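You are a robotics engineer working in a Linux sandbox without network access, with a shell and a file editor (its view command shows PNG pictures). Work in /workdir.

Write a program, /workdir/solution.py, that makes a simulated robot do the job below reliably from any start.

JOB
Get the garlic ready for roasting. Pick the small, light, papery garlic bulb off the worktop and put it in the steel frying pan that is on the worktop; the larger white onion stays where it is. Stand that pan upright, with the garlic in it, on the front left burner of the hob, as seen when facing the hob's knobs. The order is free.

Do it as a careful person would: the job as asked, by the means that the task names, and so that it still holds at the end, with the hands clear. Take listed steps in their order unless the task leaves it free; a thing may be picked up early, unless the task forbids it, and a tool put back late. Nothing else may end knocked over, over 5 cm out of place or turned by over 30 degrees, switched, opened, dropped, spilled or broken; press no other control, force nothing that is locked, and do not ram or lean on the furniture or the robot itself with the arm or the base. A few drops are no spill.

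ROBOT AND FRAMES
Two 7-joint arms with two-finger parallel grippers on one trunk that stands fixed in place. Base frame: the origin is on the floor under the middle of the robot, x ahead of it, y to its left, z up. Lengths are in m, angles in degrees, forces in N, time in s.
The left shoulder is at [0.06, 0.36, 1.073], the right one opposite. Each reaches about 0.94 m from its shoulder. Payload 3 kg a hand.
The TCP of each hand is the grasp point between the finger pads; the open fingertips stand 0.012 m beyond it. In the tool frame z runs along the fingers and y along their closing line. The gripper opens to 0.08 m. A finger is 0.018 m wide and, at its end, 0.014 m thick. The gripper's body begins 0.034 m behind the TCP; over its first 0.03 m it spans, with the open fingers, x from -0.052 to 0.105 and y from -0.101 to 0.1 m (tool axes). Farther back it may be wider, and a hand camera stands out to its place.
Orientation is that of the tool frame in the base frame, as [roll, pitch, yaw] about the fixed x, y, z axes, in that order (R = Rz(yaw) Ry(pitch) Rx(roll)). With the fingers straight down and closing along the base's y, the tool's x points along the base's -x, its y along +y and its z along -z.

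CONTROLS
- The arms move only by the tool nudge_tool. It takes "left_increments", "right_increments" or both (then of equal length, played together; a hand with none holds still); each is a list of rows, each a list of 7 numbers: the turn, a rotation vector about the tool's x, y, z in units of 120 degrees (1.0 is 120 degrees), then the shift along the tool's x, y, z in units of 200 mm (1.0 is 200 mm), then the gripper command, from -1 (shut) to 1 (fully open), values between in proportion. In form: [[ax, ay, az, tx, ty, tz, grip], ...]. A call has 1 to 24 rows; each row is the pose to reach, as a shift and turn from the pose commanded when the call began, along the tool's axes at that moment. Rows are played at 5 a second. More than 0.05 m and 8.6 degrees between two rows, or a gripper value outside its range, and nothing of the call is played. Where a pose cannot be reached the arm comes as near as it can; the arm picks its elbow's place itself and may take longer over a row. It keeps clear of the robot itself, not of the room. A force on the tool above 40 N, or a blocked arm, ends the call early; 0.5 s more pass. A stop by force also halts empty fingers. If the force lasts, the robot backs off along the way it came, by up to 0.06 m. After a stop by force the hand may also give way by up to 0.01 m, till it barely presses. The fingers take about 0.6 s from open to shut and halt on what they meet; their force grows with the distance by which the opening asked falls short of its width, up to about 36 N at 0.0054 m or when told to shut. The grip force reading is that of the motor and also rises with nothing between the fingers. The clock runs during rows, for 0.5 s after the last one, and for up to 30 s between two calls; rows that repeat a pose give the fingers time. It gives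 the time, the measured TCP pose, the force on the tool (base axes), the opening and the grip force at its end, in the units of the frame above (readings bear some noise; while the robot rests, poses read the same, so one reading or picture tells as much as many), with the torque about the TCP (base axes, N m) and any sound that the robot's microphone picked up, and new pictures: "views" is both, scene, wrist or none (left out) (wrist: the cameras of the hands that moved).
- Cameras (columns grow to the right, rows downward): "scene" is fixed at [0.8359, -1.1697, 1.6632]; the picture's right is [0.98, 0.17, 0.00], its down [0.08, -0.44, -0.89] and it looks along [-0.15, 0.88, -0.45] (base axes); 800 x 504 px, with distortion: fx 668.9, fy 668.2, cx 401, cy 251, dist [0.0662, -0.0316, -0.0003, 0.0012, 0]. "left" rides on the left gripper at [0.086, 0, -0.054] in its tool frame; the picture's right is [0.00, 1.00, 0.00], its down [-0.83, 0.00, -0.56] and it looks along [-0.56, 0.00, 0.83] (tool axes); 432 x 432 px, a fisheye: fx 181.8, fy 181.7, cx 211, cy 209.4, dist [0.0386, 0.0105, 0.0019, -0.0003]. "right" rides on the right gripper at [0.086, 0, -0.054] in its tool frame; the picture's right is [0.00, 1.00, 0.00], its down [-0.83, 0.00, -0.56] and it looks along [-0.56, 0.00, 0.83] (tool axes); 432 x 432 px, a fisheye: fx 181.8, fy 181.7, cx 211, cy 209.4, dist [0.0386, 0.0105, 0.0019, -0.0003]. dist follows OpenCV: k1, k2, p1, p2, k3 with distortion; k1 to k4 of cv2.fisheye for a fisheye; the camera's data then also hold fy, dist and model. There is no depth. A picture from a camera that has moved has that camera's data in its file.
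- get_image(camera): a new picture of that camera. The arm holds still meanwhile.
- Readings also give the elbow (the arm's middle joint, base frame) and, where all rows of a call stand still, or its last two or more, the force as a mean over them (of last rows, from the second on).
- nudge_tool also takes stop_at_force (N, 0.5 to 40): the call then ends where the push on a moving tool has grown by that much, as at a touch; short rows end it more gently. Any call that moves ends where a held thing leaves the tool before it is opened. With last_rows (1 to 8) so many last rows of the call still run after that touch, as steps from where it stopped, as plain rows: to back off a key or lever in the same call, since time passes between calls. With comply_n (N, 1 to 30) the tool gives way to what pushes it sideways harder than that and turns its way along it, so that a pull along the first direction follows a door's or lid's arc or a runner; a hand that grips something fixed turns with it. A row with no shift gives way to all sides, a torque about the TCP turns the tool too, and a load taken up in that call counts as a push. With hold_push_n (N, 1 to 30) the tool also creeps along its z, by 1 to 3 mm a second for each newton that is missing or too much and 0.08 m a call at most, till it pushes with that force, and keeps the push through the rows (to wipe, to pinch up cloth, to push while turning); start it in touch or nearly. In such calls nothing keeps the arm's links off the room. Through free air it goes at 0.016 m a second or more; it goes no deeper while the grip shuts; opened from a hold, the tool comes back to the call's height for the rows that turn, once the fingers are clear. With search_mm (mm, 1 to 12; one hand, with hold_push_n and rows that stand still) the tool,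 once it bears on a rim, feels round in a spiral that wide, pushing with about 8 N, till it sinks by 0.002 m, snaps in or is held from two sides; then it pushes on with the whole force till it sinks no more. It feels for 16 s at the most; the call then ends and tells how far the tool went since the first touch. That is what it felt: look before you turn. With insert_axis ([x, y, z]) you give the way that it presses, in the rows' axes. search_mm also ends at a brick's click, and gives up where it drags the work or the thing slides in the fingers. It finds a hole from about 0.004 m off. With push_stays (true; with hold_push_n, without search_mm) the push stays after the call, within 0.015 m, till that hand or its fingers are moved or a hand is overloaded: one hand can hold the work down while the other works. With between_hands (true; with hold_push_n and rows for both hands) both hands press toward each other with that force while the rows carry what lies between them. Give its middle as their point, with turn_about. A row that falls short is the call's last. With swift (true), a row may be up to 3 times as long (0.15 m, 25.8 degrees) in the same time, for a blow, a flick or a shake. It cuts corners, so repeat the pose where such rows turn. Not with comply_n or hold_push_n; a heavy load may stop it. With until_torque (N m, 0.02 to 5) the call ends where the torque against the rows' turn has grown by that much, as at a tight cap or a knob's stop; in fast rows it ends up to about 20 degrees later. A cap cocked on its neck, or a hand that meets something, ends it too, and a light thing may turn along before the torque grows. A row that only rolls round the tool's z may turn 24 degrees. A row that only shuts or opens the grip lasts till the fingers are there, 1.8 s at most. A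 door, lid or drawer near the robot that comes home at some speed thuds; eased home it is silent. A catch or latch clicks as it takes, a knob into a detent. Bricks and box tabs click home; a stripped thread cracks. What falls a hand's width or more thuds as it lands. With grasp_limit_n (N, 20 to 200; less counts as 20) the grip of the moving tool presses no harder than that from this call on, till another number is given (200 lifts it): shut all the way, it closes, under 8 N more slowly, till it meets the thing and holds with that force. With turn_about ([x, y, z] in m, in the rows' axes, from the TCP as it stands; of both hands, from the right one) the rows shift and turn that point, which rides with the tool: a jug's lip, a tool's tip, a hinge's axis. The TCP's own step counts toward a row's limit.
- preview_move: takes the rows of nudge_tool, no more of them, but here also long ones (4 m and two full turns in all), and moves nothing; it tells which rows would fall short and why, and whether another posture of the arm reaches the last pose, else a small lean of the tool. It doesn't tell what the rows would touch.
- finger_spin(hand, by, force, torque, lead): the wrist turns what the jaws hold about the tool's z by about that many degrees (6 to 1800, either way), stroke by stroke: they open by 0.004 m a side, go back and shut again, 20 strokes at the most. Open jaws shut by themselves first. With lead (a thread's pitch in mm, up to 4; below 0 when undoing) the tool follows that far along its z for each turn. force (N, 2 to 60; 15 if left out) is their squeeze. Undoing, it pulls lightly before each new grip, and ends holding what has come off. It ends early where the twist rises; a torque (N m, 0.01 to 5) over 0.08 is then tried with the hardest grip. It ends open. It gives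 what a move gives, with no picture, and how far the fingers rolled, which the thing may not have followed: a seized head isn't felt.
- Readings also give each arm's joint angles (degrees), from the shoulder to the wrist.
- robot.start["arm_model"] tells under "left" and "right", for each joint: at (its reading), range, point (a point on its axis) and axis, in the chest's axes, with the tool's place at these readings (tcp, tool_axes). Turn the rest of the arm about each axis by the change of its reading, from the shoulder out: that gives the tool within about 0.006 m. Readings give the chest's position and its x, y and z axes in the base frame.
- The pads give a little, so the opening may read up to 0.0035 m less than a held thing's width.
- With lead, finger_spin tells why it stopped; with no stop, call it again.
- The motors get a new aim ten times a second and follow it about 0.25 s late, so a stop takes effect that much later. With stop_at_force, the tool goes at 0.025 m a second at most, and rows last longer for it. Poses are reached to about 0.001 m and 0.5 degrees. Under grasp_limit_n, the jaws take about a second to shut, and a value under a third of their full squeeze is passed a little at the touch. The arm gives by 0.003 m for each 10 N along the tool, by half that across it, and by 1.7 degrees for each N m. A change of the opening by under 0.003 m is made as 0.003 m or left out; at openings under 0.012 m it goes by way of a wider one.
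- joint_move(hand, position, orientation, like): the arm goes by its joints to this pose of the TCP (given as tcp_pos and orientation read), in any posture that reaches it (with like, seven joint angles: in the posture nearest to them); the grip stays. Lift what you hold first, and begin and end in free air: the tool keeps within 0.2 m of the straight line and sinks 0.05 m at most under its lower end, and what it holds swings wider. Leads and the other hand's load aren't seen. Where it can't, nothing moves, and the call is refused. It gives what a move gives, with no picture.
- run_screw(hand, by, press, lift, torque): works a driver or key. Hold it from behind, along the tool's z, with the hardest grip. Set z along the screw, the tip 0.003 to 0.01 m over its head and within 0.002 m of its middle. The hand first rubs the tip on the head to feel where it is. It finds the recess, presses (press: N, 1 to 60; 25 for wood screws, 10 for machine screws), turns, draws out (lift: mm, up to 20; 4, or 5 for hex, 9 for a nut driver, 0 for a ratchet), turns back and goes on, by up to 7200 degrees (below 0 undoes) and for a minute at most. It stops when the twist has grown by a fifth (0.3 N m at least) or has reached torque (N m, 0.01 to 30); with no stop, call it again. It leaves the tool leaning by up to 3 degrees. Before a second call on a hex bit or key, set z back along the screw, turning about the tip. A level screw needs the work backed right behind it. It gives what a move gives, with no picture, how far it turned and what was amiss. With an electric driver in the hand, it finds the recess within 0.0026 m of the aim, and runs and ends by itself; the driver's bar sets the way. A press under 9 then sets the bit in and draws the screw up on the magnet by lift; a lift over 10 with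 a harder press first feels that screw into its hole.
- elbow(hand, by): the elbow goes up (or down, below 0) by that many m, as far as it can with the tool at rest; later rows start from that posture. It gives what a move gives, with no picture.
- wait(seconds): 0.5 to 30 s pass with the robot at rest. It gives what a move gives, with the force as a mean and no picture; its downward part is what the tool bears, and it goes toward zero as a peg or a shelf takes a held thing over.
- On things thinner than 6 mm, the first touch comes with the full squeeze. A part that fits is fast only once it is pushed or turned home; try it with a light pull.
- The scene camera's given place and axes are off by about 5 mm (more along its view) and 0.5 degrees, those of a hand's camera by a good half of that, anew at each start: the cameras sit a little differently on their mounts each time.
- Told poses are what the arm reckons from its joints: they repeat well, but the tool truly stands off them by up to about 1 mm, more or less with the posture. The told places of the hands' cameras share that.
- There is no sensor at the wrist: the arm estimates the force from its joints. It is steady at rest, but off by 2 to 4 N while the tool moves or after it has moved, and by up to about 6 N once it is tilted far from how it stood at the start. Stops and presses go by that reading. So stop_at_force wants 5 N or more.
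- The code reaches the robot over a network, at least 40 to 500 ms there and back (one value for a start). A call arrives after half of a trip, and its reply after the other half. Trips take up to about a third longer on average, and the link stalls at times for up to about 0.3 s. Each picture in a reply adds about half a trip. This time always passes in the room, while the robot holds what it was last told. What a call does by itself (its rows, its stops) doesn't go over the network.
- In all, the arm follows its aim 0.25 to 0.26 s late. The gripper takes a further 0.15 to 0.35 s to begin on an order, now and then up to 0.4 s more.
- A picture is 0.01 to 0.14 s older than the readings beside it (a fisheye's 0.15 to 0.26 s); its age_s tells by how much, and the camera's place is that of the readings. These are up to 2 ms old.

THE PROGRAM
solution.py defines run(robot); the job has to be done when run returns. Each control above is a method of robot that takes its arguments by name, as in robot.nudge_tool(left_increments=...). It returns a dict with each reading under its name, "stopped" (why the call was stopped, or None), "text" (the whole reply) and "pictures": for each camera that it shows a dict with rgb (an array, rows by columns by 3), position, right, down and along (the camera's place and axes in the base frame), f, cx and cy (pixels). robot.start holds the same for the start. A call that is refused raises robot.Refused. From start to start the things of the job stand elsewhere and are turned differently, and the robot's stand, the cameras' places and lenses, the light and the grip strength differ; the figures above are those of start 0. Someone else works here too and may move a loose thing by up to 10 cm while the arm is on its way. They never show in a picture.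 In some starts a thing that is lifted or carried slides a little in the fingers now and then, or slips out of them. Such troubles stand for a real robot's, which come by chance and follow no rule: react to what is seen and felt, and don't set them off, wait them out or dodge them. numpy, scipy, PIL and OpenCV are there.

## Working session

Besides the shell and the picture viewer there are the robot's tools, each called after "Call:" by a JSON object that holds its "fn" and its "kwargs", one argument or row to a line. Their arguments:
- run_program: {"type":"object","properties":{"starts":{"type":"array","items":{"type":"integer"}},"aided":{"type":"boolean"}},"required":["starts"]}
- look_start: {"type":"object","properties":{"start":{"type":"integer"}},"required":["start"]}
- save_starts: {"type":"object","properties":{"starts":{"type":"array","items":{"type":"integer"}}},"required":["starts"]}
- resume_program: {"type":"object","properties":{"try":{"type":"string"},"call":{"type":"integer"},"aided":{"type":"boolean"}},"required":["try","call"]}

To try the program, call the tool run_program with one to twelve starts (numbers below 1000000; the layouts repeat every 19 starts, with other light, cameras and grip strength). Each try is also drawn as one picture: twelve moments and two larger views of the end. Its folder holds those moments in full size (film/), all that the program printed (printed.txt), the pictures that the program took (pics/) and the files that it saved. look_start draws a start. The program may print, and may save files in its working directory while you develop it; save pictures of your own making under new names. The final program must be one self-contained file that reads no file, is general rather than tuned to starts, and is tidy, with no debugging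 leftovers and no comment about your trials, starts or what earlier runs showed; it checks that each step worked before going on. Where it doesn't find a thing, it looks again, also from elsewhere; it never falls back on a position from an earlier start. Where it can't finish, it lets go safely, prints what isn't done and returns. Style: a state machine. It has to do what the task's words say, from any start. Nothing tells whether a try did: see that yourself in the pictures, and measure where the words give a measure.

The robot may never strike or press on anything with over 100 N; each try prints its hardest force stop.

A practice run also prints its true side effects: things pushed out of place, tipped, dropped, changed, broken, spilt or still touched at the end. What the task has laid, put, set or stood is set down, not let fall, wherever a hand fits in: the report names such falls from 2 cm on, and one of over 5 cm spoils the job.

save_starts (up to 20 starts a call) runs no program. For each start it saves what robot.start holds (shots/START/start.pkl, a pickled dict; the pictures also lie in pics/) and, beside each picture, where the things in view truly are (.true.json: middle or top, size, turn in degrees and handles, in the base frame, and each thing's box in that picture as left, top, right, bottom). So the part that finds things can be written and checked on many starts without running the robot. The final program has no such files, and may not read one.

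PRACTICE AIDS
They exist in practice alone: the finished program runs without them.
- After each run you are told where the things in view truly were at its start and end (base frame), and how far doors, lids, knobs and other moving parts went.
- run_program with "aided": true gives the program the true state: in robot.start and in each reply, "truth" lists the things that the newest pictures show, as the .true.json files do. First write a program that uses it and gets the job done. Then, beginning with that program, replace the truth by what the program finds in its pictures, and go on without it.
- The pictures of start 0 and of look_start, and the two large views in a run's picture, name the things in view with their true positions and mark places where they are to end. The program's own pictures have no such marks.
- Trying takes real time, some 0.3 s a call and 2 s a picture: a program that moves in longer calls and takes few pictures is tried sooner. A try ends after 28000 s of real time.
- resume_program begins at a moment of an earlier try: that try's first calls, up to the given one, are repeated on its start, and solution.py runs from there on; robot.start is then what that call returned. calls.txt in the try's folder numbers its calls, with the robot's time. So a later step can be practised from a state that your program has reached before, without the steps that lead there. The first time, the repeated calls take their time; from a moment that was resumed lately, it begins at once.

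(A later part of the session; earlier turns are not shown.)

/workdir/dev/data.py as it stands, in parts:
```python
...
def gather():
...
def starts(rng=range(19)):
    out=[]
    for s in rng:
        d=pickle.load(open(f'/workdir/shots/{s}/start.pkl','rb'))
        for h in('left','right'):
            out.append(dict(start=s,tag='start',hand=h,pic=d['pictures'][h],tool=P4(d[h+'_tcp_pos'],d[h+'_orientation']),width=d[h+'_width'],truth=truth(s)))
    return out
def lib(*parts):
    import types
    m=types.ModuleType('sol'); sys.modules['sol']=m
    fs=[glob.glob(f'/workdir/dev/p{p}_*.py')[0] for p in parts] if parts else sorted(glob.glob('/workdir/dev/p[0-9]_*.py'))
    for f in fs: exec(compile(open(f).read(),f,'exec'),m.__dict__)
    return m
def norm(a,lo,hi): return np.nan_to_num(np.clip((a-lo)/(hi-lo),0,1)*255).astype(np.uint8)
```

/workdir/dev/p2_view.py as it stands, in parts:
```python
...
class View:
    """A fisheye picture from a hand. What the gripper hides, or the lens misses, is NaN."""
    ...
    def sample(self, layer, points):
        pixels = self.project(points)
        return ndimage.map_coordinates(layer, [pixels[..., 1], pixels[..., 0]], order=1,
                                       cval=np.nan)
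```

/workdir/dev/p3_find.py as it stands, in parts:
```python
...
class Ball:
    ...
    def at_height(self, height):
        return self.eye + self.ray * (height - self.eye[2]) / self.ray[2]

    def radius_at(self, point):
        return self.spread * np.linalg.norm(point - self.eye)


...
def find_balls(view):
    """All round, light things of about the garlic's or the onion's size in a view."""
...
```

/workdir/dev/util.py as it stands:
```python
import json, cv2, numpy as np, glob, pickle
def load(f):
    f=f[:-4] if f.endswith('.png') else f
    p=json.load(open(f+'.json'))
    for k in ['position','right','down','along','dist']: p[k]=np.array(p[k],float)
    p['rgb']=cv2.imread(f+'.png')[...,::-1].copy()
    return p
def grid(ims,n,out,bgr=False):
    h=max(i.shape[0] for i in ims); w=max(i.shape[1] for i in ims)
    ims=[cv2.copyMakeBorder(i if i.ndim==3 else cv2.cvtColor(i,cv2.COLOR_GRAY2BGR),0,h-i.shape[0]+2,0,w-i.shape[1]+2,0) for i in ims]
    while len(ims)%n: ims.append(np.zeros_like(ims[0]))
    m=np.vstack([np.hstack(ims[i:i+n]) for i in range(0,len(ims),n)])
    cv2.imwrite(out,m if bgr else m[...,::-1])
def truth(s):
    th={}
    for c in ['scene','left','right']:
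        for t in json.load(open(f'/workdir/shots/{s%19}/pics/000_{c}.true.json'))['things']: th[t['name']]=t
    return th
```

```bash
cd /workdir/dev; cat > t_ball.py <<'E'
from data import *
import time
S=lib(1,2,3); D=gather()+starts()
G=[];O=[];F=[];miss=[];tt=[]
for e in D:
    v=S.View(e['pic'],e['tool'],e['width']); T=e['truth']; g=np.array(T['garlic']['centre']); bu=np.array(T['front left burner']['top'])
    t0=time.time(); bs=S.find_balls(v); tt.append(time.time()-t0); got=False
    for b in bs:
        p=b.at_height(0.959); r=b.radius_at(p); po=b.at_height(0.97)
        row=(e['start'],e['tag'],e['hand'],*np.round((p-bu)[:2],3),round(r,4),round(b.pinkness,3),round(b.quality,2))
        if np.linalg.norm(p-g)<0.025: G.append((r,b.pinkness,b.quality,np.linalg.norm(p-g))); got=True
        elif abs(po[0]-bu[0]+0.035)<0.02 and po[1]>g[1]+0.04 and r>0.025: O.append((b.radius_at(po),b.pinkness,b.quality))
        else: F.append(row)
    if not got and np.isfinite(v.sample(v.light,g[None]))[0]: miss.append((e['start'],e['tag'],e['hand'],round(np.linalg.norm(g-v.eye),2)))
np.set_printoptions(precision=4,suppress=True)
print('garlic',len(G));print(np.percentile(G,[0,5,50,95,100],axis=0));print('onion',len(O));print(np.percentile(O,[0,5,50,95,100],axis=0))
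print('miss',miss); print('time',max(tt))
kn=[f for f in F if abs(f[3]+0.135)<0.03 and f[4]<-0.02]; print('knobs',len(kn),'pink',np.percentile([f[6] for f in kn] or [0],[0,50,100]))
for f in F:
    if f not in kn: print(*f)
E
python3 t_ball.py
```

```text
garlic 65
[[0.0207 0.0051 0.675  0.0008]
 [0.0219 0.007  0.9    0.0012]
 [0.0231 0.0139 1.     0.0046]
 [0.0242 0.0288 1.     0.0093]
 [0.0245 0.0312 1.     0.0111]]
onion 59
[[ 0.0251 -0.0714  0.525 ]
 [ 0.0293 -0.0683  0.625 ]
 [ 0.0352 -0.0596  0.95  ]
 [ 0.0362 -0.0525  1.    ]
 [ 0.0377 -0.049   1.    ]]
miss [(20, 'survey', 'right', np.float64(0.71)), (25, 'survey', 'right', np.float64(0.63)), (26, 'survey', 'right', np.float64(0.64)), (28, 'survey', 'right', np.float64(0.62)), (31, 'survey', 'right', np.float64(0.5)), (3, 'start', 'right', np.float64(0.75)), (6, 'start', 'right', np.float64(0.68)), (12, 'start', 'right', np.float64(0.73)), (18, 'start', 'right', np.float64(0.67))]
time 0.5494294166564941
knobs 157 pink [-0.024 -0.011  0.005]
19 survey left 0.23 1.086 0.0274 -0.067 0.57
19 survey left 0.441 -0.465 0.0315 -0.213 0.57
19 survey left -0.088 0.484 0.0409 -0.094 0.57
19 survey left -0.048 1.071 0.0149 -0.036 0.55
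19 survey left 0.459 -0.273 0.0389 -0.138 0.55
19 survey left 0.213 0.367 0.0744 0.008 0.55
19 survey left 0.39 0.52 0.0204 0.006 0.5
19 survey left 0.046 0.45 0.0263 -0.045 0.5
19 survey left 0.403 1.135 0.0171 -0.15 0.5
19 survey left 0.259 0.171 0.0326 0.033 0.48
19 survey left 0.425 1.227 0.0271 -0.131 0.48
19 survey left 0.05 0.479 0.0262 -0.045 0.48
19 survey right 0.055 0.509 0.0276 -0.048 0.75
19 survey right 0.341 -0.461 0.0239 -0.233 0.7
19 survey right -0.082 0.477 0.0337 -0.092 0.68
19 survey right 0.224 0.85 0.0179 0.003 0.62
19 survey right 0.282 -0.6 0.0318 -0.013 0.62
19 survey right 0.292 0.189 0.0455 0.026 0.55
19 survey right 0.461 1.326 0.0297 -0.128 0.52
19 survey right 0.456 1.09 0.0281 -0.093 0.52
19 survey right 0.192 0.409 0.0553 0.005 0.52
19 survey right 0.265 0.25 0.0305 0.029 0.5
19 survey right 0.45 -0.45 0.0347 -0.215 0.48
19 survey right 0.078 -0.186 0.0143 -0.01 0.45
19 hob right 0.163 0.02 0.0136 -0.034 0.72
19 hob right 0.05 0.152 0.0371 0.006 0.65
19 hob right 0.281 -0.629 0.0237 -0.019 0.62
19 hob right 0.354 -0.462 0.0242 -0.213 0.55
19 hob right 0.192 0.427 0.055 0.009 0.52
19 hob right 0.298 0.655 0.0259 -0.001 0.48
19 hob right 0.423 -0.055 0.0195 -0.047 0.45
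19 hob right -0.011 0.285 0.0282 0.001 0.45
19 garlic left 0.003 0.456 0.0417 -0.067 0.57
19 garlic left 0.14 1.172 0.0417 -0.014 0.5
19 garlic left 0.232 0.281 0.0611 0.007 0.45
19 pan left -0.257 -0.319 0.0211 -0.163 0.65
19 pan left 0.376 0.87 0.0203 -0.046 0.62
19 pan left 0.231 0.35 0.0811 0.008 0.57
19 pan left 0.401 0.942 0.0164 -0.098 0.55
19 pan left -0.089 0.504 0.0333 -0.09 0.55
19 pan left 0.574 0.155 0.0258 -0.006 0.55
19 pan left 0.029 0.441 0.0336 -0.051 0.52
19 pan left 0.287 0.161 0.0461 0.033 0.52
20 survey left 0.358 -0.593 0.0362 -0.195 0.65
20 survey left -0.074 0.499 0.0371 -0.085 0.62
20 survey left 0.371 0.584 0.0226 0.004 0.6
20 survey left 0.046 0.438 0.0262 -0.051 0.55
20 survey left 0.434 1.235 0.0292 -0.149 0.55
20 survey left 0.43 -0.445 0.0261 -0.211 0.55
20 survey left 0.199 0.381 0.0604 0.008 0.55
20 survey left 0.23 1.078 0.0241 -0.077 0.52
20 survey left -0.268 0.405 0.0174 -0.003 0.5
20 survey left -0.263 0.344 0.0129 -0.01 0.48
20 survey left 0.226 -0.574 0.0264 0.006 0.45
20 survey right 0.297 -0.54 0.0196 -0.019 0.7
20 survey right 0.301 -0.59 0.0286 -0.014 0.68
20 survey right 0.057 0.487 0.0256 -0.057 0.65
20 survey right 0.46 1.312 0.0321 -0.137 0.57
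20 survey right -0.077 0.46 0.036 -0.09 0.57
20 survey right 0.225 0.836 0.0182 -0.004 0.55
20 survey right 0.456 1.076 0.0276 -0.127 0.55
20 survey right 0.351 -0.446 0.0203 -0.25 0.52
20 survey right 0.32 0.201 0.0587 0.033 0.52
20 hob right 0.292 -0.557 0.023 -0.031 0.8
20 hob right 0.209 -0.454 0.0148 0.016 0.7
20 hob right 0.282 -0.62 0.0221 -0.027 0.68
20 hob right 0.194 0.418 0.0545 0.011 0.55
20 hob right 0.464 0.859 0.0204 -0.026 0.5
20 hob right 0.297 0.64 0.0231 -0.004 0.45
20 hob right 0.512 0.022 0.0326 -0.151 0.45
20 garlic left -0.089 0.502 0.0212 -0.075 0.55
20 garlic left 0.042 0.364 0.0355 -0.061 0.48
20 garlic left 0.216 0.317 0.0604 0.006 0.48
20 pan left -0.261 -0.332 0.0201 -0.147 0.7
20 pan left 0.237 0.345 0.0842 0.007 0.68
20 pan left 0.375 0.868 0.0205 -0.052 0.62
20 pan left -0.062 0.512 0.0323 -0.087 0.55
20 pan left 0.291 0.156 0.0479 0.039 0.52
20 pan left -0.092 0.496 0.0261 -0.091 0.5
20 pan left 0.045 0.432 0.0273 -0.049 0.5
20 pan left -0.082 0.404 0.0376 -0.097 0.5
20 pan left 0.392 0.932 0.019 -0.04 0.48
21 survey left -0.06 0.347 0.0349 -0.084 0.78
21 survey left 0.031 0.299 0.0239 -0.04 0.65
21 survey left 0.369 0.586 0.0207 0.01 0.65
21 survey left 0.339 -0.538 0.0319 -0.177 0.62
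21 survey left 0.197 0.387 0.0594 0.007 0.57
21 survey left -0.262 0.386 0.0177 0.005 0.52
21 survey left 0.225 1.086 0.0272 -0.039 0.5
21 survey left 0.219 -0.539 0.0247 0.015 0.5
21 survey left 0.2 1.111 0.0407 -0.015 0.5
21 survey right 0.281 -0.531 0.0196 -0.016 0.7
21 survey right 0.021 0.298 0.0264 -0.054 0.65
21 survey right 0.286 -0.58 0.0288 -0.012 0.65
21 survey right -0.077 0.239 0.0251 -0.09 0.55
21 survey right 0.27 0.183 0.0431 0.034 0.52
21 survey right 0.256 0.241 0.0349 0.029 0.5
21 survey right 0.21 0.817 0.0231 0.004 0.5
21 survey right 0.163 0.397 0.0459 0.009 0.5
21 survey right 0.254 0.669 0.0463 -0.025 0.48
21 hob right 0.274 -0.547 0.0219 -0.017 0.82
21 hob right 0.262 -0.605 0.0215 -0.017 0.7
21 hob right 0.277 -0.586 0.0419 -0.014 0.6
21 hob right 0.021 0.305 0.024 -0.055 0.57
21 hob right 0.476 -0.042 0.0323 -0.247 0.55
21 hob right 0.173 0.397 0.0535 0.009 0.55
21 hob right 0.262 0.6 0.0228 -0.007 0.5
21 hob right 0.33 -0.519 0.0171 -0.041 0.45
21 hob right 0.476 -0.211 0.0327 -0.157 0.45
21 garlic left 0.27 0.172 0.0355 0.035 0.5
21 garlic left 0.21 1.061 0.018 -0.052 0.48
21 garlic left 0.384 0.518 0.0234 0.015 0.45
21 pan left -0.256 -0.347 0.0206 -0.148 0.72
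21 pan left -0.062 0.349 0.036 -0.087 0.68
21 pan left 0.229 0.532 0.0207 0.011 0.55
21 pan left 0.032 0.292 0.0255 -0.05 0.55
21 pan left 0.007 0.235 0.0249 -0.062 0.55
21 pan left 0.536 0.567 0.029 0.009 0.55
21 pan left -0.285 -0.284 0.0195 -0.185 0.52
21 pan left 0.272 0.173 0.0361 0.034 0.5
21 pan left 0.226 0.581 0.0192 0.006 0.5
21 pan left 0.393 0.543 0.0267 0.01 0.5
23 survey left 0.041 0.262 0.026 -0.055 0.72
23 survey left -0.045 0.323 0.0324 -0.09 0.7
23 survey left -0.285 0.372 0.0292 0.004 0.6
23 survey left 0.354 -0.563 0.0362 -0.202 0.57
23 survey left -0.094 0.275 0.0343 -0.095 0.57
23 survey left 0.22 0.585 0.0212 0.009 0.55
23 survey left 0.191 1.115 0.0412 -0.021 0.55
23 survey left 0.228 1.084 0.0241 -0.079 0.52
23 survey left -0.275 0.682 0.0195 -0.044 0.5
23 survey left 0.203 0.382 0.0623 0.007 0.5
23 survey left -0.283 0.336 0.023 0.005 0.48
23 survey left -0.277 0.289 0.0183 -0.007 0.45
23 survey left -0.271 0.495 0.0155 -0.232 0.45
23 survey right 0.301 -0.583 0.0274 -0.014 0.75
23 survey right 0.044 0.269 0.0264 -0.067 0.72
23 survey right 0.296 -0.535 0.0198 -0.016 0.7
23 survey right -0.295 0.096 0.0293 0.0 0.65
23 survey right 0.206 0.82 0.017 -0.005 0.55
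23 survey right -0.064 0.227 0.0219 -0.094 0.52
23 survey right 0.306 0.197 0.0576 0.028 0.52
23 survey right 0.432 1.269 0.0312 -0.139 0.5
23 survey right -0.268 0.302 0.0186 -0.155 0.45
23 hob right 0.277 -0.59 0.0374 -0.014 0.68
23 hob right 0.339 -0.451 0.0223 -0.222 0.6
23 hob right 0.043 0.289 0.0235 -0.061 0.57
23 hob right 0.273 0.612 0.0248 -0.003 0.5
23 hob right 0.161 0.399 0.0409 0.006 0.5
23 hob right 0.335 -0.52 0.0176 -0.048 0.48
23 hob right 0.436 0.831 0.0192 -0.028 0.45
23 garlic left 0.215 1.111 0.0312 -0.039 0.5
23 garlic left 0.284 0.151 0.0397 0.031 0.45
23 pan left -0.26 -0.352 0.0204 -0.176 0.68
23 pan left 0.044 0.261 0.0269 -0.056 0.68
23 pan left 0.227 0.535 0.0204 0.006 0.62
23 pan left -0.047 0.335 0.0358 -0.099 0.6
23 pan left 0.227 0.583 0.0204 0.005 0.52
23 pan left 0.264 0.173 0.0331 0.029 0.5
23 pan left 0.007 0.206 0.0248 -0.077 0.48
23 pan left 0.273 0.236 0.0368 0.028 0.45
24 survey left 0.236 0.529 0.0247 0.01 0.65
24 survey left 0.231 0.577 0.0228 0.011 0.65
24 survey left 0.322 -0.551 0.0198 -0.224 0.65
24 survey left -0.044 0.4 0.0332 -0.094 0.65
24 survey left 0.201 0.379 0.0601 0.008 0.65
24 survey left 0.35 0.526 0.0219 0.015 0.62
24 survey left 0.377 0.586 0.0259 0.011 0.6
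24 survey left 0.056 0.365 0.0248 -0.056 0.57
24 survey left 0.3 0.527 0.0234 0.01 0.55
24 survey left 0.395 -0.64 0.0466 -0.212 0.55
24 survey left -0.269 0.371 0.0183 -0.001 0.52
24 survey left 0.036 0.301 0.0262 -0.067 0.52
24 survey left 0.234 -0.588 0.0259 0.006 0.52
24 survey left -0.035 0.02 0.0144 -0.019 0.5
24 survey left 0.459 -0.493 0.0327 -0.216 0.48
24 survey left 0.221 1.086 0.0297 -0.034 0.48
24 survey right 0.282 -0.529 0.0187 -0.02 0.7
24 survey right 0.043 0.376 0.0258 -0.066 0.68
24 survey right 0.281 -0.575 0.0272 -0.021 0.62
24 survey right 0.401 1.228 0.0304 -0.153 0.55
24 survey right 0.31 0.205 0.0656 0.03 0.5
24 survey right 0.159 0.399 0.0436 0.004 0.5
24 survey right 0.267 0.523 0.0225 -0.001 0.48
24 survey right -0.271 0.216 0.0143 -0.012 0.45
24 survey right 0.412 1.037 0.0288 -0.115 0.45
24 survey right -0.077 0.345 0.0424 -0.106 0.45
24 hob right 0.28 -0.567 0.0225 -0.014 0.82
24 hob right 0.042 0.378 0.0244 -0.061 0.7
24 hob right 0.276 -0.603 0.0399 -0.009 0.68
24 hob right 0.335 -0.453 0.023 -0.196 0.62
24 hob right 0.053 0.147 0.0361 -0.001 0.6
24 hob right 0.485 -0.046 0.0307 -0.252 0.55
24 hob right 0.335 -0.533 0.0185 -0.047 0.5
24 hob right 0.145 0.391 0.0346 0.007 0.48
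24 hob right 0.259 0.602 0.024 -0.002 0.45
24 hob right 0.482 0.017 0.0312 -0.156 0.45
24 hob right 0.487 -0.216 0.0319 -0.159 0.45
24 garlic left 0.077 0.325 0.0185 -0.064 0.55
24 garlic left 0.347 0.852 0.0152 -0.012 0.5
24 garlic left 0.258 0.276 0.0754 0.007 0.48
24 pan left -0.266 -0.367 0.0208 -0.18 0.7
24 pan left -0.048 0.407 0.0396 -0.103 0.62
24 pan left 0.209 0.363 0.0705 0.001 0.6
24 pan left 0.033 0.298 0.0257 -0.068 0.57
24 pan left 0.385 0.587 0.0234 0.005 0.55
24 pan left 0.054 0.347 0.0251 -0.067 0.5
24 pan left 0.293 0.152 0.0461 0.029 0.5
24 pan left 0.472 0.598 0.0241 0.004 0.48
25 survey left 0.45 -0.258 0.0388 -0.136 0.62
25 survey left -0.123 0.429 0.0428 -0.097 0.6
25 survey left 0.218 0.538 0.0231 0.013 0.57
25 survey left 0.188 0.389 0.0592 0.007 0.57
25 survey left 0.222 1.084 0.0283 -0.073 0.55
25 survey left 0.292 0.537 0.0241 0.005 0.55
25 survey left 0.014 0.455 0.026 -0.045 0.52
25 survey left 0.22 0.587 0.0231 0.008 0.52
25 survey left 0.42 1.229 0.0278 -0.147 0.52
25 survey left 0.008 0.42 0.0256 -0.042 0.5
25 survey left 0.457 -0.466 0.0428 -0.214 0.5
25 survey left 0.358 0.59 0.0226 0.008 0.48
25 survey left 0.45 -0.083 0.0407 -0.225 0.45
25 survey right 0.013 0.471 0.0277 -0.047 0.7
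25 survey right -0.117 0.425 0.0291 -0.099 0.7
25 survey right 0.279 -0.548 0.0195 -0.025 0.65
25 survey right 0.269 -0.604 0.0218 -0.024 0.62
25 survey right 0.344 -0.463 0.023 -0.233 0.6
25 survey right 0.209 0.821 0.0171 -0.005 0.6
25 survey right 0.171 0.399 0.048 0.004 0.52
25 survey right 0.301 0.195 0.0576 0.029 0.52
25 survey right 0.251 0.499 0.0261 -0.013 0.48
25 hob right 0.286 -0.568 0.0229 -0.03 0.7
25 hob right 0.343 -0.459 0.0229 -0.26 0.68
25 hob right 0.284 -0.641 0.0264 -0.027 0.6
25 hob right 0.044 0.146 0.0357 0.004 0.52
25 hob right 0.179 0.402 0.0545 0.009 0.52
25 hob right 0.012 0.474 0.0236 -0.051 0.45
25 hob right 0.269 0.601 0.0258 -0.015 0.45
25 garlic left -0.009 0.414 0.0319 -0.055 0.52
25 garlic left 0.263 0.166 0.0329 0.032 0.5
25 garlic left 0.377 0.573 0.0176 0.008 0.5
25 garlic left 0.433 0.506 0.0256 0.012 0.5
25 garlic left -0.024 0.35 0.0388 -0.074 0.48
25 garlic left 0.202 1.097 0.0293 -0.031 0.45
25 pan left -0.261 -0.32 0.0223 -0.152 0.68
25 pan left 0.238 0.356 0.0829 0.01 0.62
25 pan left 0.397 0.946 0.0157 -0.051 0.55
25 pan left -0.111 0.456 0.033 -0.093 0.55
25 pan left -0.288 -0.244 0.0207 -0.174 0.52
25 pan left 0.259 0.173 0.031 0.037 0.5
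25 pan left 0.011 0.425 0.0272 -0.047 0.5
25 pan left -0.003 0.397 0.0251 -0.054 0.45
26 survey left 0.218 0.536 0.0229 0.008 0.68
26 survey left -0.047 0.346 0.0255 -0.05 0.65
26 survey left -0.041 0.374 0.0259 -0.048 0.62
26 survey left 0.448 -0.263 0.0383 -0.143 0.57
26 survey left 0.191 0.386 0.0614 0.007 0.57
26 survey left 0.102 0.091 0.0126 -0.041 0.55
26 survey left -0.06 0.32 0.0247 -0.048 0.55
26 survey left 0.453 -0.47 0.0412 -0.239 0.55
26 survey left 0.28 0.586 0.021 0.012 0.52
26 survey left 0.227 1.085 0.028 -0.074 0.52
26 survey left 0.36 0.585 0.0234 0.009 0.5
26 survey left 0.423 1.222 0.0255 -0.149 0.48
26 survey left 0.447 -0.085 0.0407 -0.246 0.48
26 survey right 0.27 -0.548 0.0195 -0.017 0.7
26 survey right -0.041 0.383 0.0244 -0.046 0.65
26 survey right 0.418 1.247 0.0289 -0.135 0.65
26 survey right -0.156 0.33 0.0277 -0.115 0.57
26 survey right 0.35 -0.478 0.0248 -0.22 0.55
26 survey right 0.267 -0.596 0.0259 -0.013 0.55
26 survey right 0.252 0.502 0.0253 -0.0 0.52
26 survey right 0.162 0.395 0.045 0.004 0.52
26 survey right 0.296 0.193 0.0581 0.029 0.52
26 survey right 0.211 0.818 0.0196 -0.007 0.48
26 survey right 0.422 1.035 0.0243 -0.108 0.48
26 survey right -0.116 0.312 0.0232 -0.111 0.45
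26 hob right 0.281 -0.572 0.0228 -0.021 0.72
26 hob right 0.345 -0.466 0.0239 -0.249 0.7
26 hob right 0.277 -0.638 0.0255 -0.021 0.6
26 hob right -0.046 0.407 0.0238 -0.043 0.52
26 hob right 0.156 0.383 0.0453 0.008 0.52
26 hob right 0.491 -0.048 0.0329 -0.248 0.5
26 hob right 0.272 0.614 0.0231 -0.003 0.48
26 hob right 0.636 0.068 0.0901 -0.206 0.48
26 hob right 0.398 -0.06 0.0193 -0.061 0.45
26 hob right 0.337 -0.541 0.0208 -0.036 0.45
26 garlic left 0.37 0.564 0.0181 0.007 0.5
26 garlic left 0.281 0.152 0.0368 0.033 0.48
26 garlic left 0.196 1.098 0.0287 -0.032 0.45
26 pan left 0.216 -0.036 0.0166 -0.025 0.72
26 pan left -0.273 -0.334 0.0224 -0.153 0.68
26 pan left -0.309 -0.264 0.0203 -0.182 0.57
26 pan left -0.348 -0.299 0.0297 -0.179 0.55
26 pan left -0.044 0.346 0.0256 -0.053 0.55
26 pan left -0.038 0.373 0.0269 -0.051 0.52
26 pan left -0.14 0.435 0.0294 -0.102 0.52
26 pan left 0.378 0.591 0.0215 0.015 0.5
26 pan left 0.224 0.586 0.0213 0.011 0.5
26 pan left -0.056 0.322 0.0242 -0.055 0.5
26 pan left 0.294 0.165 0.0477 0.037 0.5
26 pan left 0.473 -0.284 0.0396 -0.141 0.48
26 pan left 0.179 0.36 0.0483 0.01 0.48
26 pan left 0.459 -0.095 0.0428 -0.243 0.45
28 survey left 0.21 0.532 0.0212 0.01 0.57
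28 survey left 0.177 1.097 0.0413 -0.03 0.57
28 survey left -0.266 0.402 0.0162 -0.002 0.55
28 survey left 0.038 0.222 0.0257 -0.063 0.55
28 survey left -0.073 1.057 0.0148 -0.038 0.52
28 survey left -0.264 0.362 0.0131 -0.041 0.5
28 survey left 0.246 0.172 0.0281 0.035 0.5
28 survey left 0.21 1.069 0.0262 -0.079 0.5
28 survey left -0.038 0.03 0.0157 -0.025 0.48
28 survey left 0.41 1.203 0.0253 -0.155 0.45
28 survey right -0.091 0.274 0.0371 -0.109 0.75
28 survey right 0.272 -0.585 0.0277 -0.01 0.68
28 survey right 0.32 -0.44 0.0222 -0.2 0.65
28 survey right 0.047 0.234 0.0272 -0.065 0.6
28 survey right 0.261 0.171 0.0323 0.03 0.55
< truncated lines 335-594 >
...323 0.003 0.57
5 start right 0.225 0.833 0.0201 0.007 0.55
5 start right 0.295 0.187 0.0475 0.033 0.55
5 start right 0.287 0.239 0.0418 0.03 0.52
5 start right -0.358 -0.486 0.0271 -0.177 0.45
6 start left -0.06 1.104 0.0371 -0.024 0.65
6 start left 0.46 -0.273 0.0375 -0.139 0.65
6 start left 0.342 -0.57 0.0335 -0.183 0.62
6 start left 0.398 0.51 0.0281 0.01 0.6
6 start left 0.003 0.396 0.0256 -0.052 0.57
6 start left 0.005 1.091 0.0269 -0.029 0.57
6 start left 0.341 0.513 0.0206 0.008 0.55
6 start left 0.39 0.569 0.0221 0.007 0.55
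6 start left 0.462 -0.474 0.0386 -0.223 0.52
6 start left -0.264 0.441 0.0153 -0.012 0.5
6 start left 0.013 0.42 0.0277 -0.045 0.48
6 start left -0.265 0.466 0.0169 -0.015 0.48
6 start left -0.141 1.101 0.0142 -0.04 0.45
6 start left -0.15 1.168 0.0149 -0.047 0.45
6 start right 0.269 -0.521 0.0234 -0.011 0.7
6 start right -0.117 0.432 0.0291 -0.102 0.65
6 start right -0.277 0.144 0.0193 -0.001 0.6
6 start right 0.018 0.471 0.0268 -0.048 0.55
6 start right 0.422 1.255 0.0272 -0.155 0.55
6 start right 0.28 0.242 0.043 0.031 0.55
6 start right 0.284 0.19 0.0435 0.036 0.52
6 start right -0.273 0.447 0.0184 -0.056 0.5
6 start right -0.28 0.099 0.0148 -0.001 0.48
7 start left 0.213 0.533 0.0233 0.015 0.68
7 start left -0.274 -0.163 0.0161 -0.153 0.68
7 start left -0.303 0.297 0.0376 0.006 0.68
7 start left 0.359 0.585 0.0218 0.01 0.65
7 start left 0.254 -0.61 0.0253 -0.01 0.65
7 start left 0.287 0.524 0.0164 0.013 0.62
7 start left -0.279 -0.093 0.0204 -0.18 0.62
7 start left -0.023 1.067 0.0202 -0.027 0.6
7 start left -0.043 0.37 0.0267 -0.049 0.57
7 start left -0.274 1.011 0.0145 -0.231 0.55
7 start left -0.275 1.047 0.0157 -0.139 0.55
7 start left -0.048 0.342 0.0277 -0.049 0.52
7 start left -0.086 1.083 0.0294 -0.037 0.5
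7 start left -0.285 0.408 0.0248 -0.026 0.5
7 start right -0.284 0.135 0.0221 0.001 0.7
7 start right -0.046 0.375 0.0258 -0.043 0.7
7 start right 0.231 -0.477 0.0215 -0.029 0.68
7 start right 0.245 -0.514 0.0336 -0.017 0.65
7 start right -0.282 -0.485 0.0295 -0.229 0.65
7 start right -0.323 -0.132 0.0166 -0.082 0.6
7 start right -0.051 0.928 0.0272 -0.051 0.6
7 start right -0.287 0.088 0.0194 0.002 0.6
7 start right -0.279 0.446 0.0237 -0.044 0.6
7 start right -0.151 0.323 0.0325 -0.09 0.57
7 start right 0.274 0.191 0.0518 0.038 0.55
7 start right -0.265 -0.231 0.0148 -0.086 0.52
7 start right 0.427 -0.045 0.0377 -0.228 0.52
7 start right -0.326 -0.056 0.0145 -0.09 0.5
7 start right -0.28 0.607 0.0259 -0.25 0.48
8 start left -0.302 0.762 0.0258 -0.118 0.72
8 start left 0.337 -0.491 0.0267 -0.186 0.7
8 start left 0.214 0.537 0.0232 0.009 0.68
8 start left 0.279 -0.638 0.0241 -0.012 0.68
8 start left 0.282 0.538 0.0233 0.004 0.6
8 start left 0.185 0.392 0.056 0.005 0.57
8 start left -0.37 0.091 0.0192 -0.082 0.55
8 start left -0.3 0.231 0.0323 -0.004 0.55
8 start left -0.371 0.127 0.0189 -0.079 0.52
8 start left -0.102 1.08 0.0207 -0.039 0.52
8 start left -0.281 -0.147 0.0156 -0.173 0.52
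8 start left 0.36 0.59 0.0236 0.007 0.52
8 start left -0.283 1.068 0.0148 -0.087 0.5
8 start left -0.345 0.295 0.0205 0.005 0.5
8 start left 0.338 0.538 0.0224 0.01 0.48
8 start right -0.309 0.076 0.04 -0.004 0.75
8 start right -0.286 -0.24 0.022 -0.154 0.65
8 start right -0.297 -0.488 0.0284 -0.229 0.65
8 start right -0.342 -0.47 0.0193 -0.199 0.6
8 start right 0.214 0.828 0.0201 -0.004 0.57
8 start right -0.357 -0.081 0.017 -0.087 0.55
8 start right -0.096 0.26 0.0321 -0.097 0.55
8 start right -0.299 0.537 0.0345 -0.18 0.55
8 start right 0.299 0.192 0.0567 0.03 0.52
8 start right -0.366 -0.485 0.0273 -0.184 0.48
9 start left 0.265 -0.63 0.0256 -0.02 0.7
9 start left 0.351 0.538 0.0208 -0.003 0.65
9 start left -0.274 0.61 0.0191 -0.142 0.62
9 start left 0.33 -0.489 0.0262 -0.225 0.62
9 start left 0.217 0.537 0.0221 0.015 0.6
9 start left -0.082 1.071 0.0191 -0.044 0.57
9 start left 0.22 1.082 0.0281 -0.07 0.57
9 start left 0.358 0.589 0.0233 0.014 0.57
9 start left 0.184 0.39 0.0567 0.005 0.57
9 start left -0.32 0.134 0.016 -0.079 0.55
9 start left -0.071 0.299 0.0306 -0.092 0.55
9 start left -0.276 0.687 0.0203 -0.047 0.52
9 start left -0.287 0.316 0.0274 0.007 0.52
9 start left -0.152 1.108 0.0149 -0.038 0.5
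9 start left -0.29 0.353 0.0348 0.002 0.5
9 start left -0.278 0.269 0.0223 -0.005 0.48
9 start left -0.281 1.108 0.0283 -0.016 0.48
9 start left -0.028 1.066 0.0164 -0.046 0.45
9 start right -0.284 -0.242 0.0223 -0.152 0.8
9 start right 0.089 1.245 0.0344 0.001 0.72
9 start right 0.043 0.237 0.0303 -0.064 0.68
9 start right -0.295 -0.495 0.0293 -0.247 0.65
9 start right -0.356 -0.142 0.0202 -0.08 0.62
9 start right -0.358 -0.07 0.0195 -0.09 0.6
9 start right -0.309 0.085 0.0294 0.001 0.6
9 start right -0.094 0.273 0.0367 -0.102 0.6
9 start right -0.286 0.19 0.0258 -0.018 0.57
9 start right -0.268 0.812 0.0171 -0.259 0.55
9 start right -0.358 -0.096 0.0208 -0.086 0.55
9 start right 0.279 0.181 0.0494 0.031 0.55
9 start right 0.217 0.826 0.0207 0.001 0.52
9 start right -0.384 -0.494 0.0289 -0.193 0.52
10 start left -0.265 0.842 0.015 -0.187 0.75
10 start left 0.223 0.536 0.024 0.004 0.75
10 start left 0.265 -0.598 0.0285 -0.008 0.72
10 start left -0.269 -0.145 0.0154 -0.146 0.7
10 start left 0.352 0.538 0.0248 0.001 0.65
10 start left -0.073 0.304 0.0329 -0.099 0.62
10 start left 0.225 0.583 0.0243 0.005 0.57
10 start left -0.292 0.238 0.0282 -0.002 0.57
10 start left 0.047 0.26 0.0253 -0.06 0.57
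10 start left -0.076 1.079 0.0194 -0.049 0.5
10 start left 0.367 0.601 0.0299 0.005 0.5
10 start left 0.307 0.217 0.0612 0.028 0.5
10 start left -0.043 1.079 0.0195 -0.047 0.48
10 start right 0.042 0.256 0.0243 -0.052 0.78
10 start right -0.267 -0.501 0.0259 -0.253 0.72
10 start right 0.444 -0.208 0.0394 -0.172 0.55
10 start right 0.232 -0.503 0.0256 -0.011 0.52
10 start right 0.209 0.482 0.0263 -0.0 0.52
10 start right 0.164 0.399 0.0441 0.006 0.5
10 start right -0.303 -0.486 0.0172 -0.202 0.48
10 start right 0.359 0.645 0.0362 0.002 0.48
11 start left -0.277 -0.08 0.0177 -0.146 0.72
11 start left 0.271 -0.658 0.0258 -0.021 0.72
11 start left 0.273 -0.602 0.0208 -0.019 0.7
11 start left 0.219 0.534 0.0232 0.006 0.65
11 start left -0.079 0.298 0.029 -0.088 0.65
11 start left 0.221 0.583 0.0232 0.006 0.6
11 start left 0.361 0.532 0.0191 0.001 0.57
11 start left 0.19 0.387 0.0575 0.005 0.57
11 start left -0.342 0.135 0.0166 -0.073 0.55
11 start left -0.073 1.081 0.0203 -0.044 0.55
11 start left -0.289 0.686 0.0267 -0.018 0.55
11 start left -0.298 0.301 0.0333 0.004 0.55
11 start left -0.29 0.259 0.0266 -0.0 0.52
11 start left 0.365 0.583 0.0227 0.008 0.5
11 start left -0.276 0.057 0.0179 -0.194 0.48
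11 start right -0.096 0.277 0.0344 -0.098 0.7
11 start right -0.294 0.571 0.0335 -0.218 0.65
11 start right -0.349 -0.158 0.0181 -0.094 0.62
11 start right -0.318 0.075 0.0378 0.001 0.57
11 start right 0.212 0.827 0.0205 0.0 0.55
11 start right 0.038 0.238 0.0238 -0.066 0.55
11 start right -0.349 -0.101 0.0203 -0.1 0.5
11 start right 0.293 0.198 0.0568 0.034 0.5
11 start right -0.379 -0.494 0.0263 -0.186 0.45
12 start left -0.071 0.267 0.031 -0.097 0.7
12 start left -0.352 0.052 0.0188 -0.095 0.65
12 start left 0.268 -0.621 0.0257 -0.011 0.62
12 start left 0.238 0.531 0.0259 0.004 0.62
12 start left 0.351 0.53 0.0228 0.007 0.6
12 start left 0.366 0.588 0.0237 0.012 0.6
12 start left -0.301 0.267 0.0414 0.001 0.6
12 start left -0.076 1.083 0.0206 -0.043 0.57
12 start left -0.031 1.077 0.0184 -0.039 0.57
12 start left 0.3 0.53 0.0235 0.003 0.57
12 start left 0.233 0.581 0.0225 0.009 0.57
12 start left -0.286 0.186 0.0178 -0.013 0.52
12 start left -0.35 0.094 0.0201 -0.091 0.52
12 start left -0.29 0.22 0.0315 -0.001 0.52
12 start left 0.219 1.107 0.0396 -0.037 0.52
12 start right -0.274 -0.264 0.0189 -0.129 0.62
12 start right -0.284 0.54 0.0296 -0.241 0.62
12 start right -0.285 -0.502 0.0274 -0.252 0.62
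12 start right -0.328 -0.49 0.0186 -0.203 0.6
12 start right 0.215 0.833 0.0209 -0.006 0.6
12 start right -0.097 0.254 0.038 -0.11 0.6
12 start right -0.295 0.042 0.0245 -0.003 0.57
12 start right -0.369 -0.502 0.0258 -0.191 0.55
12 start right -0.281 0.494 0.0275 -0.177 0.55
13 start left 0.215 0.531 0.0238 0.004 0.68
13 start left 0.335 0.586 0.0213 0.008 0.68
13 start left -0.076 0.274 0.0244 -0.038 0.65
13 start left 0.248 -0.588 0.0271 -0.017 0.65
13 start left 0.343 0.531 0.0234 0.007 0.57
13 start left -0.274 0.602 0.0186 -0.128 0.55
13 start left -0.327 0.038 0.0161 -0.087 0.55
13 start left -0.274 0.202 0.0208 -0.036 0.52
13 start left -0.266 -0.13 0.0147 -0.11 0.52
13 start left -0.076 1.072 0.0243 -0.043 0.52
13 start left -0.283 1.125 0.0324 -0.015 0.52
13 start left 0.216 1.075 0.0313 -0.07 0.52
13 start left -0.283 0.269 0.0364 -0.001 0.5
13 start left -0.271 0.374 0.0183 -0.085 0.48
13 start left -0.278 0.673 0.0231 -0.07 0.48
13 start left -0.195 0.34 0.033 -0.093 0.48
13 start right -0.298 0.11 0.0344 0.002 0.78
13 start right 0.266 -0.517 0.024 -0.018 0.68
13 start right -0.281 -0.484 0.0294 -0.232 0.65
13 start right -0.071 0.28 0.0259 -0.037 0.6
13 start right -0.281 0.583 0.0313 -0.253 0.6
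13 start right -0.268 0.23 0.0175 -0.1 0.52
13 start right -0.274 0.428 0.0236 -0.062 0.52
13 start right 0.288 0.185 0.048 0.031 0.52
14 start left -0.279 -0.157 0.0196 -0.145 0.7
14 start left 0.306 -0.666 0.0254 -0.007 0.68
14 start left -0.287 0.975 0.0172 -0.195 0.65
14 start left -0.325 0.775 0.0446 -0.076 0.62
14 start left -0.388 0.163 0.0219 -0.082 0.57
14 start left -0.287 0.067 0.0232 -0.228 0.52
14 start left -0.028 0.457 0.0265 -0.056 0.52
14 start left -0.172 0.471 0.0287 -0.105 0.52
14 start left -0.288 1.083 0.0178 -0.115 0.5
14 start left -0.306 0.216 0.018 0.002 0.5
14 start left -0.059 1.068 0.0218 -0.035 0.5
14 start left -0.108 1.086 0.0286 -0.039 0.5
14 start left -0.358 0.357 0.0368 0.007 0.5
14 start left -0.288 1.046 0.0173 -0.114 0.48
14 start right -0.287 0.803 0.0197 -0.223 0.82
14 start right -0.337 0.131 0.0434 0.009 0.8
14 start right -0.174 0.459 0.0288 -0.092 0.7
14 start right -0.303 -0.476 0.0315 -0.229 0.65
14 start right -0.385 -0.087 0.021 -0.08 0.6
14 start right -0.286 -0.224 0.0182 -0.138 0.6
14 start right -0.387 -0.022 0.0201 -0.071 0.6
14 start right -0.284 0.465 0.0207 -0.221 0.57
14 start right -0.387 -0.475 0.0295 -0.17 0.55
14 start right 0.27 0.232 0.0461 0.036 0.55
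14 start right 0.277 0.181 0.0494 0.037 0.55
14 start right -0.392 0.142 0.0314 -0.003 0.55
14 start right -0.285 -0.346 0.0179 -0.259 0.52
15 start left 0.289 0.537 0.0231 0.001 0.7
15 start left -0.336 0.1 0.0173 -0.074 0.68
15 start left 0.236 -0.518 0.0206 -0.014 0.68
15 start left 0.236 -0.558 0.0243 -0.012 0.65
15 start left -0.294 0.276 0.0347 0.003 0.65
15 start left 0.216 1.087 0.0307 -0.077 0.62
15 start left 0.354 -0.523 0.0389 -0.178 0.62
15 start left -0.28 0.211 0.0217 -0.028 0.6
15 start left 0.21 0.539 0.0223 0.011 0.6
15 start left -0.019 1.071 0.0192 -0.041 0.6
15 start left -0.077 0.323 0.0326 -0.089 0.6
15 start left -0.334 0.059 0.0177 -0.083 0.57
15 start left -0.075 1.083 0.0262 -0.045 0.55
15 start left -0.287 0.686 0.0261 -0.011 0.55
15 start left -0.27 -0.118 0.0161 -0.14 0.52
15 start left 0.183 0.407 0.046 0.005 0.48
15 start right -0.298 0.044 0.029 0.002 0.65
15 start right -0.281 -0.502 0.0269 -0.23 0.65
15 start right -0.277 0.433 0.0234 -0.131 0.62
15 start right -0.095 0.3 0.037 -0.096 0.57
15 start right -0.272 0.176 0.0176 -0.097 0.55
15 start right -0.373 -0.501 0.0268 -0.193 0.55
15 start right -0.324 -0.18 0.0162 -0.106 0.52
15 start right -0.277 0.483 0.024 -0.161 0.52
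15 start right -0.325 -0.14 0.0173 -0.103 0.5
15 start right -0.279 0.537 0.0271 -0.236 0.5
15 start right -0.27 -0.251 0.0168 -0.123 0.48
15 start right 0.224 0.835 0.0267 -0.011 0.45
16 start left 0.218 0.535 0.023 0.009 0.62
16 start left -0.069 1.092 0.0306 -0.041 0.62
16 start left 0.35 0.517 0.0163 0.004 0.6
16 start left 0.005 1.081 0.0236 -0.044 0.6
16 start left -0.074 0.454 0.0339 -0.089 0.6
16 start left -0.142 1.097 0.0148 -0.042 0.55
16 start left 0.039 0.389 0.0268 -0.052 0.55
16 start left -0.15 1.179 0.0157 -0.044 0.52
16 start left 0.392 0.515 0.0229 0.009 0.5
16 start left -0.268 0.427 0.0201 0.001 0.5
16 start left -0.267 0.36 0.0223 -0.038 0.48
16 start left -0.265 1.108 0.0176 -0.053 0.48
16 start left -0.267 0.405 0.0185 -0.002 0.45
16 start right -0.305 0.138 0.0377 0.003 0.78
16 start right 0.261 -0.537 0.0289 -0.008 0.72
16 start right 0.207 0.83 0.0196 0.003 0.65
16 start right -0.284 -0.466 0.0301 -0.242 0.62
16 start right -0.333 -0.016 0.0147 -0.081 0.6
16 start right -0.33 -0.083 0.0164 -0.094 0.57
16 start right -0.27 -0.197 0.0163 -0.172 0.57
16 start right -0.099 0.435 0.0359 -0.091 0.57
16 start right -0.286 0.608 0.0305 -0.239 0.55
16 start right 0.271 0.191 0.0456 0.031 0.55
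16 start right 0.277 0.238 0.0486 0.028 0.52
17 start left 0.356 -0.542 0.036 -0.183 0.62
17 start left -0.123 0.395 0.0327 -0.085 0.6
17 start left -0.332 0.15 0.0163 -0.081 0.57
17 start left -0.269 -0.046 0.0152 -0.13 0.57
17 start left -0.036 1.073 0.0213 -0.033 0.55
17 start left -0.104 1.082 0.0233 -0.045 0.52
17 start left -0.28 0.286 0.0234 -0.003 0.5
17 start left -0.065 1.082 0.0272 -0.028 0.5
17 start left -0.29 0.348 0.0324 0.011 0.48
17 start right -0.126 0.389 0.031 -0.093 0.78
17 start right -0.289 -0.497 0.0294 -0.253 0.72
17 start right -0.306 0.081 0.0267 0.004 0.62
17 start right -0.302 0.109 0.0285 0.003 0.62
17 start right 0.262 -0.543 0.025 -0.017 0.6
17 start right -0.292 0.574 0.0317 -0.238 0.6
17 start right -0.29 0.509 0.033 -0.06 0.57
17 start right -0.344 -0.132 0.0176 -0.084 0.55
17 start right -0.344 -0.064 0.0166 -0.088 0.52
17 start right 0.289 0.187 0.0541 0.033 0.52
17 start right -0.346 -0.094 0.017 -0.077 0.48
17 start right -0.355 -0.495 0.0289 -0.182 0.45
18 start left 0.215 0.533 0.024 0.01 0.7
18 start left -0.271 0.253 0.0198 -0.005 0.65
18 start left 0.325 -0.486 0.0281 -0.207 0.62
18 start left 0.364 0.599 0.0306 0.009 0.6
18 start left -0.074 0.316 0.032 -0.087 0.6
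18 start left 0.281 0.533 0.0236 0.008 0.57
18 start left 0.261 -0.578 0.0219 -0.018 0.55
18 start left -0.309 0.12 0.0145 -0.072 0.52
18 start left -0.271 0.567 0.0192 -0.065 0.52
18 start left 0.213 0.583 0.022 0.008 0.52
18 start left -0.054 1.06 0.0153 -0.029 0.52
18 start left 0.262 -0.636 0.0268 -0.02 0.52
18 start left -0.282 0.336 0.0288 0.003 0.52
18 start left -0.272 0.761 0.0156 -0.273 0.5
18 start left 0.365 0.536 0.0297 0.004 0.5
18 start left 0.208 1.089 0.0353 -0.029 0.5
18 start left -0.306 0.077 0.015 -0.081 0.45
18 start right -0.285 0.042 0.0253 0.0 0.65
18 start right -0.095 0.292 0.0385 -0.089 0.57
18 start right -0.313 -0.482 0.018 -0.196 0.55
18 start right -0.264 0.415 0.0173 -0.192 0.52
18 start right 0.209 0.818 0.0209 0.0 0.52
18 start right -0.272 -0.496 0.0276 -0.23 0.52
18 start right -0.267 0.539 0.0188 -0.291 0.5
18 start right -0.356 -0.494 0.0256 -0.184 0.5
18 start right 0.298 0.198 0.0587 0.029 0.45
```

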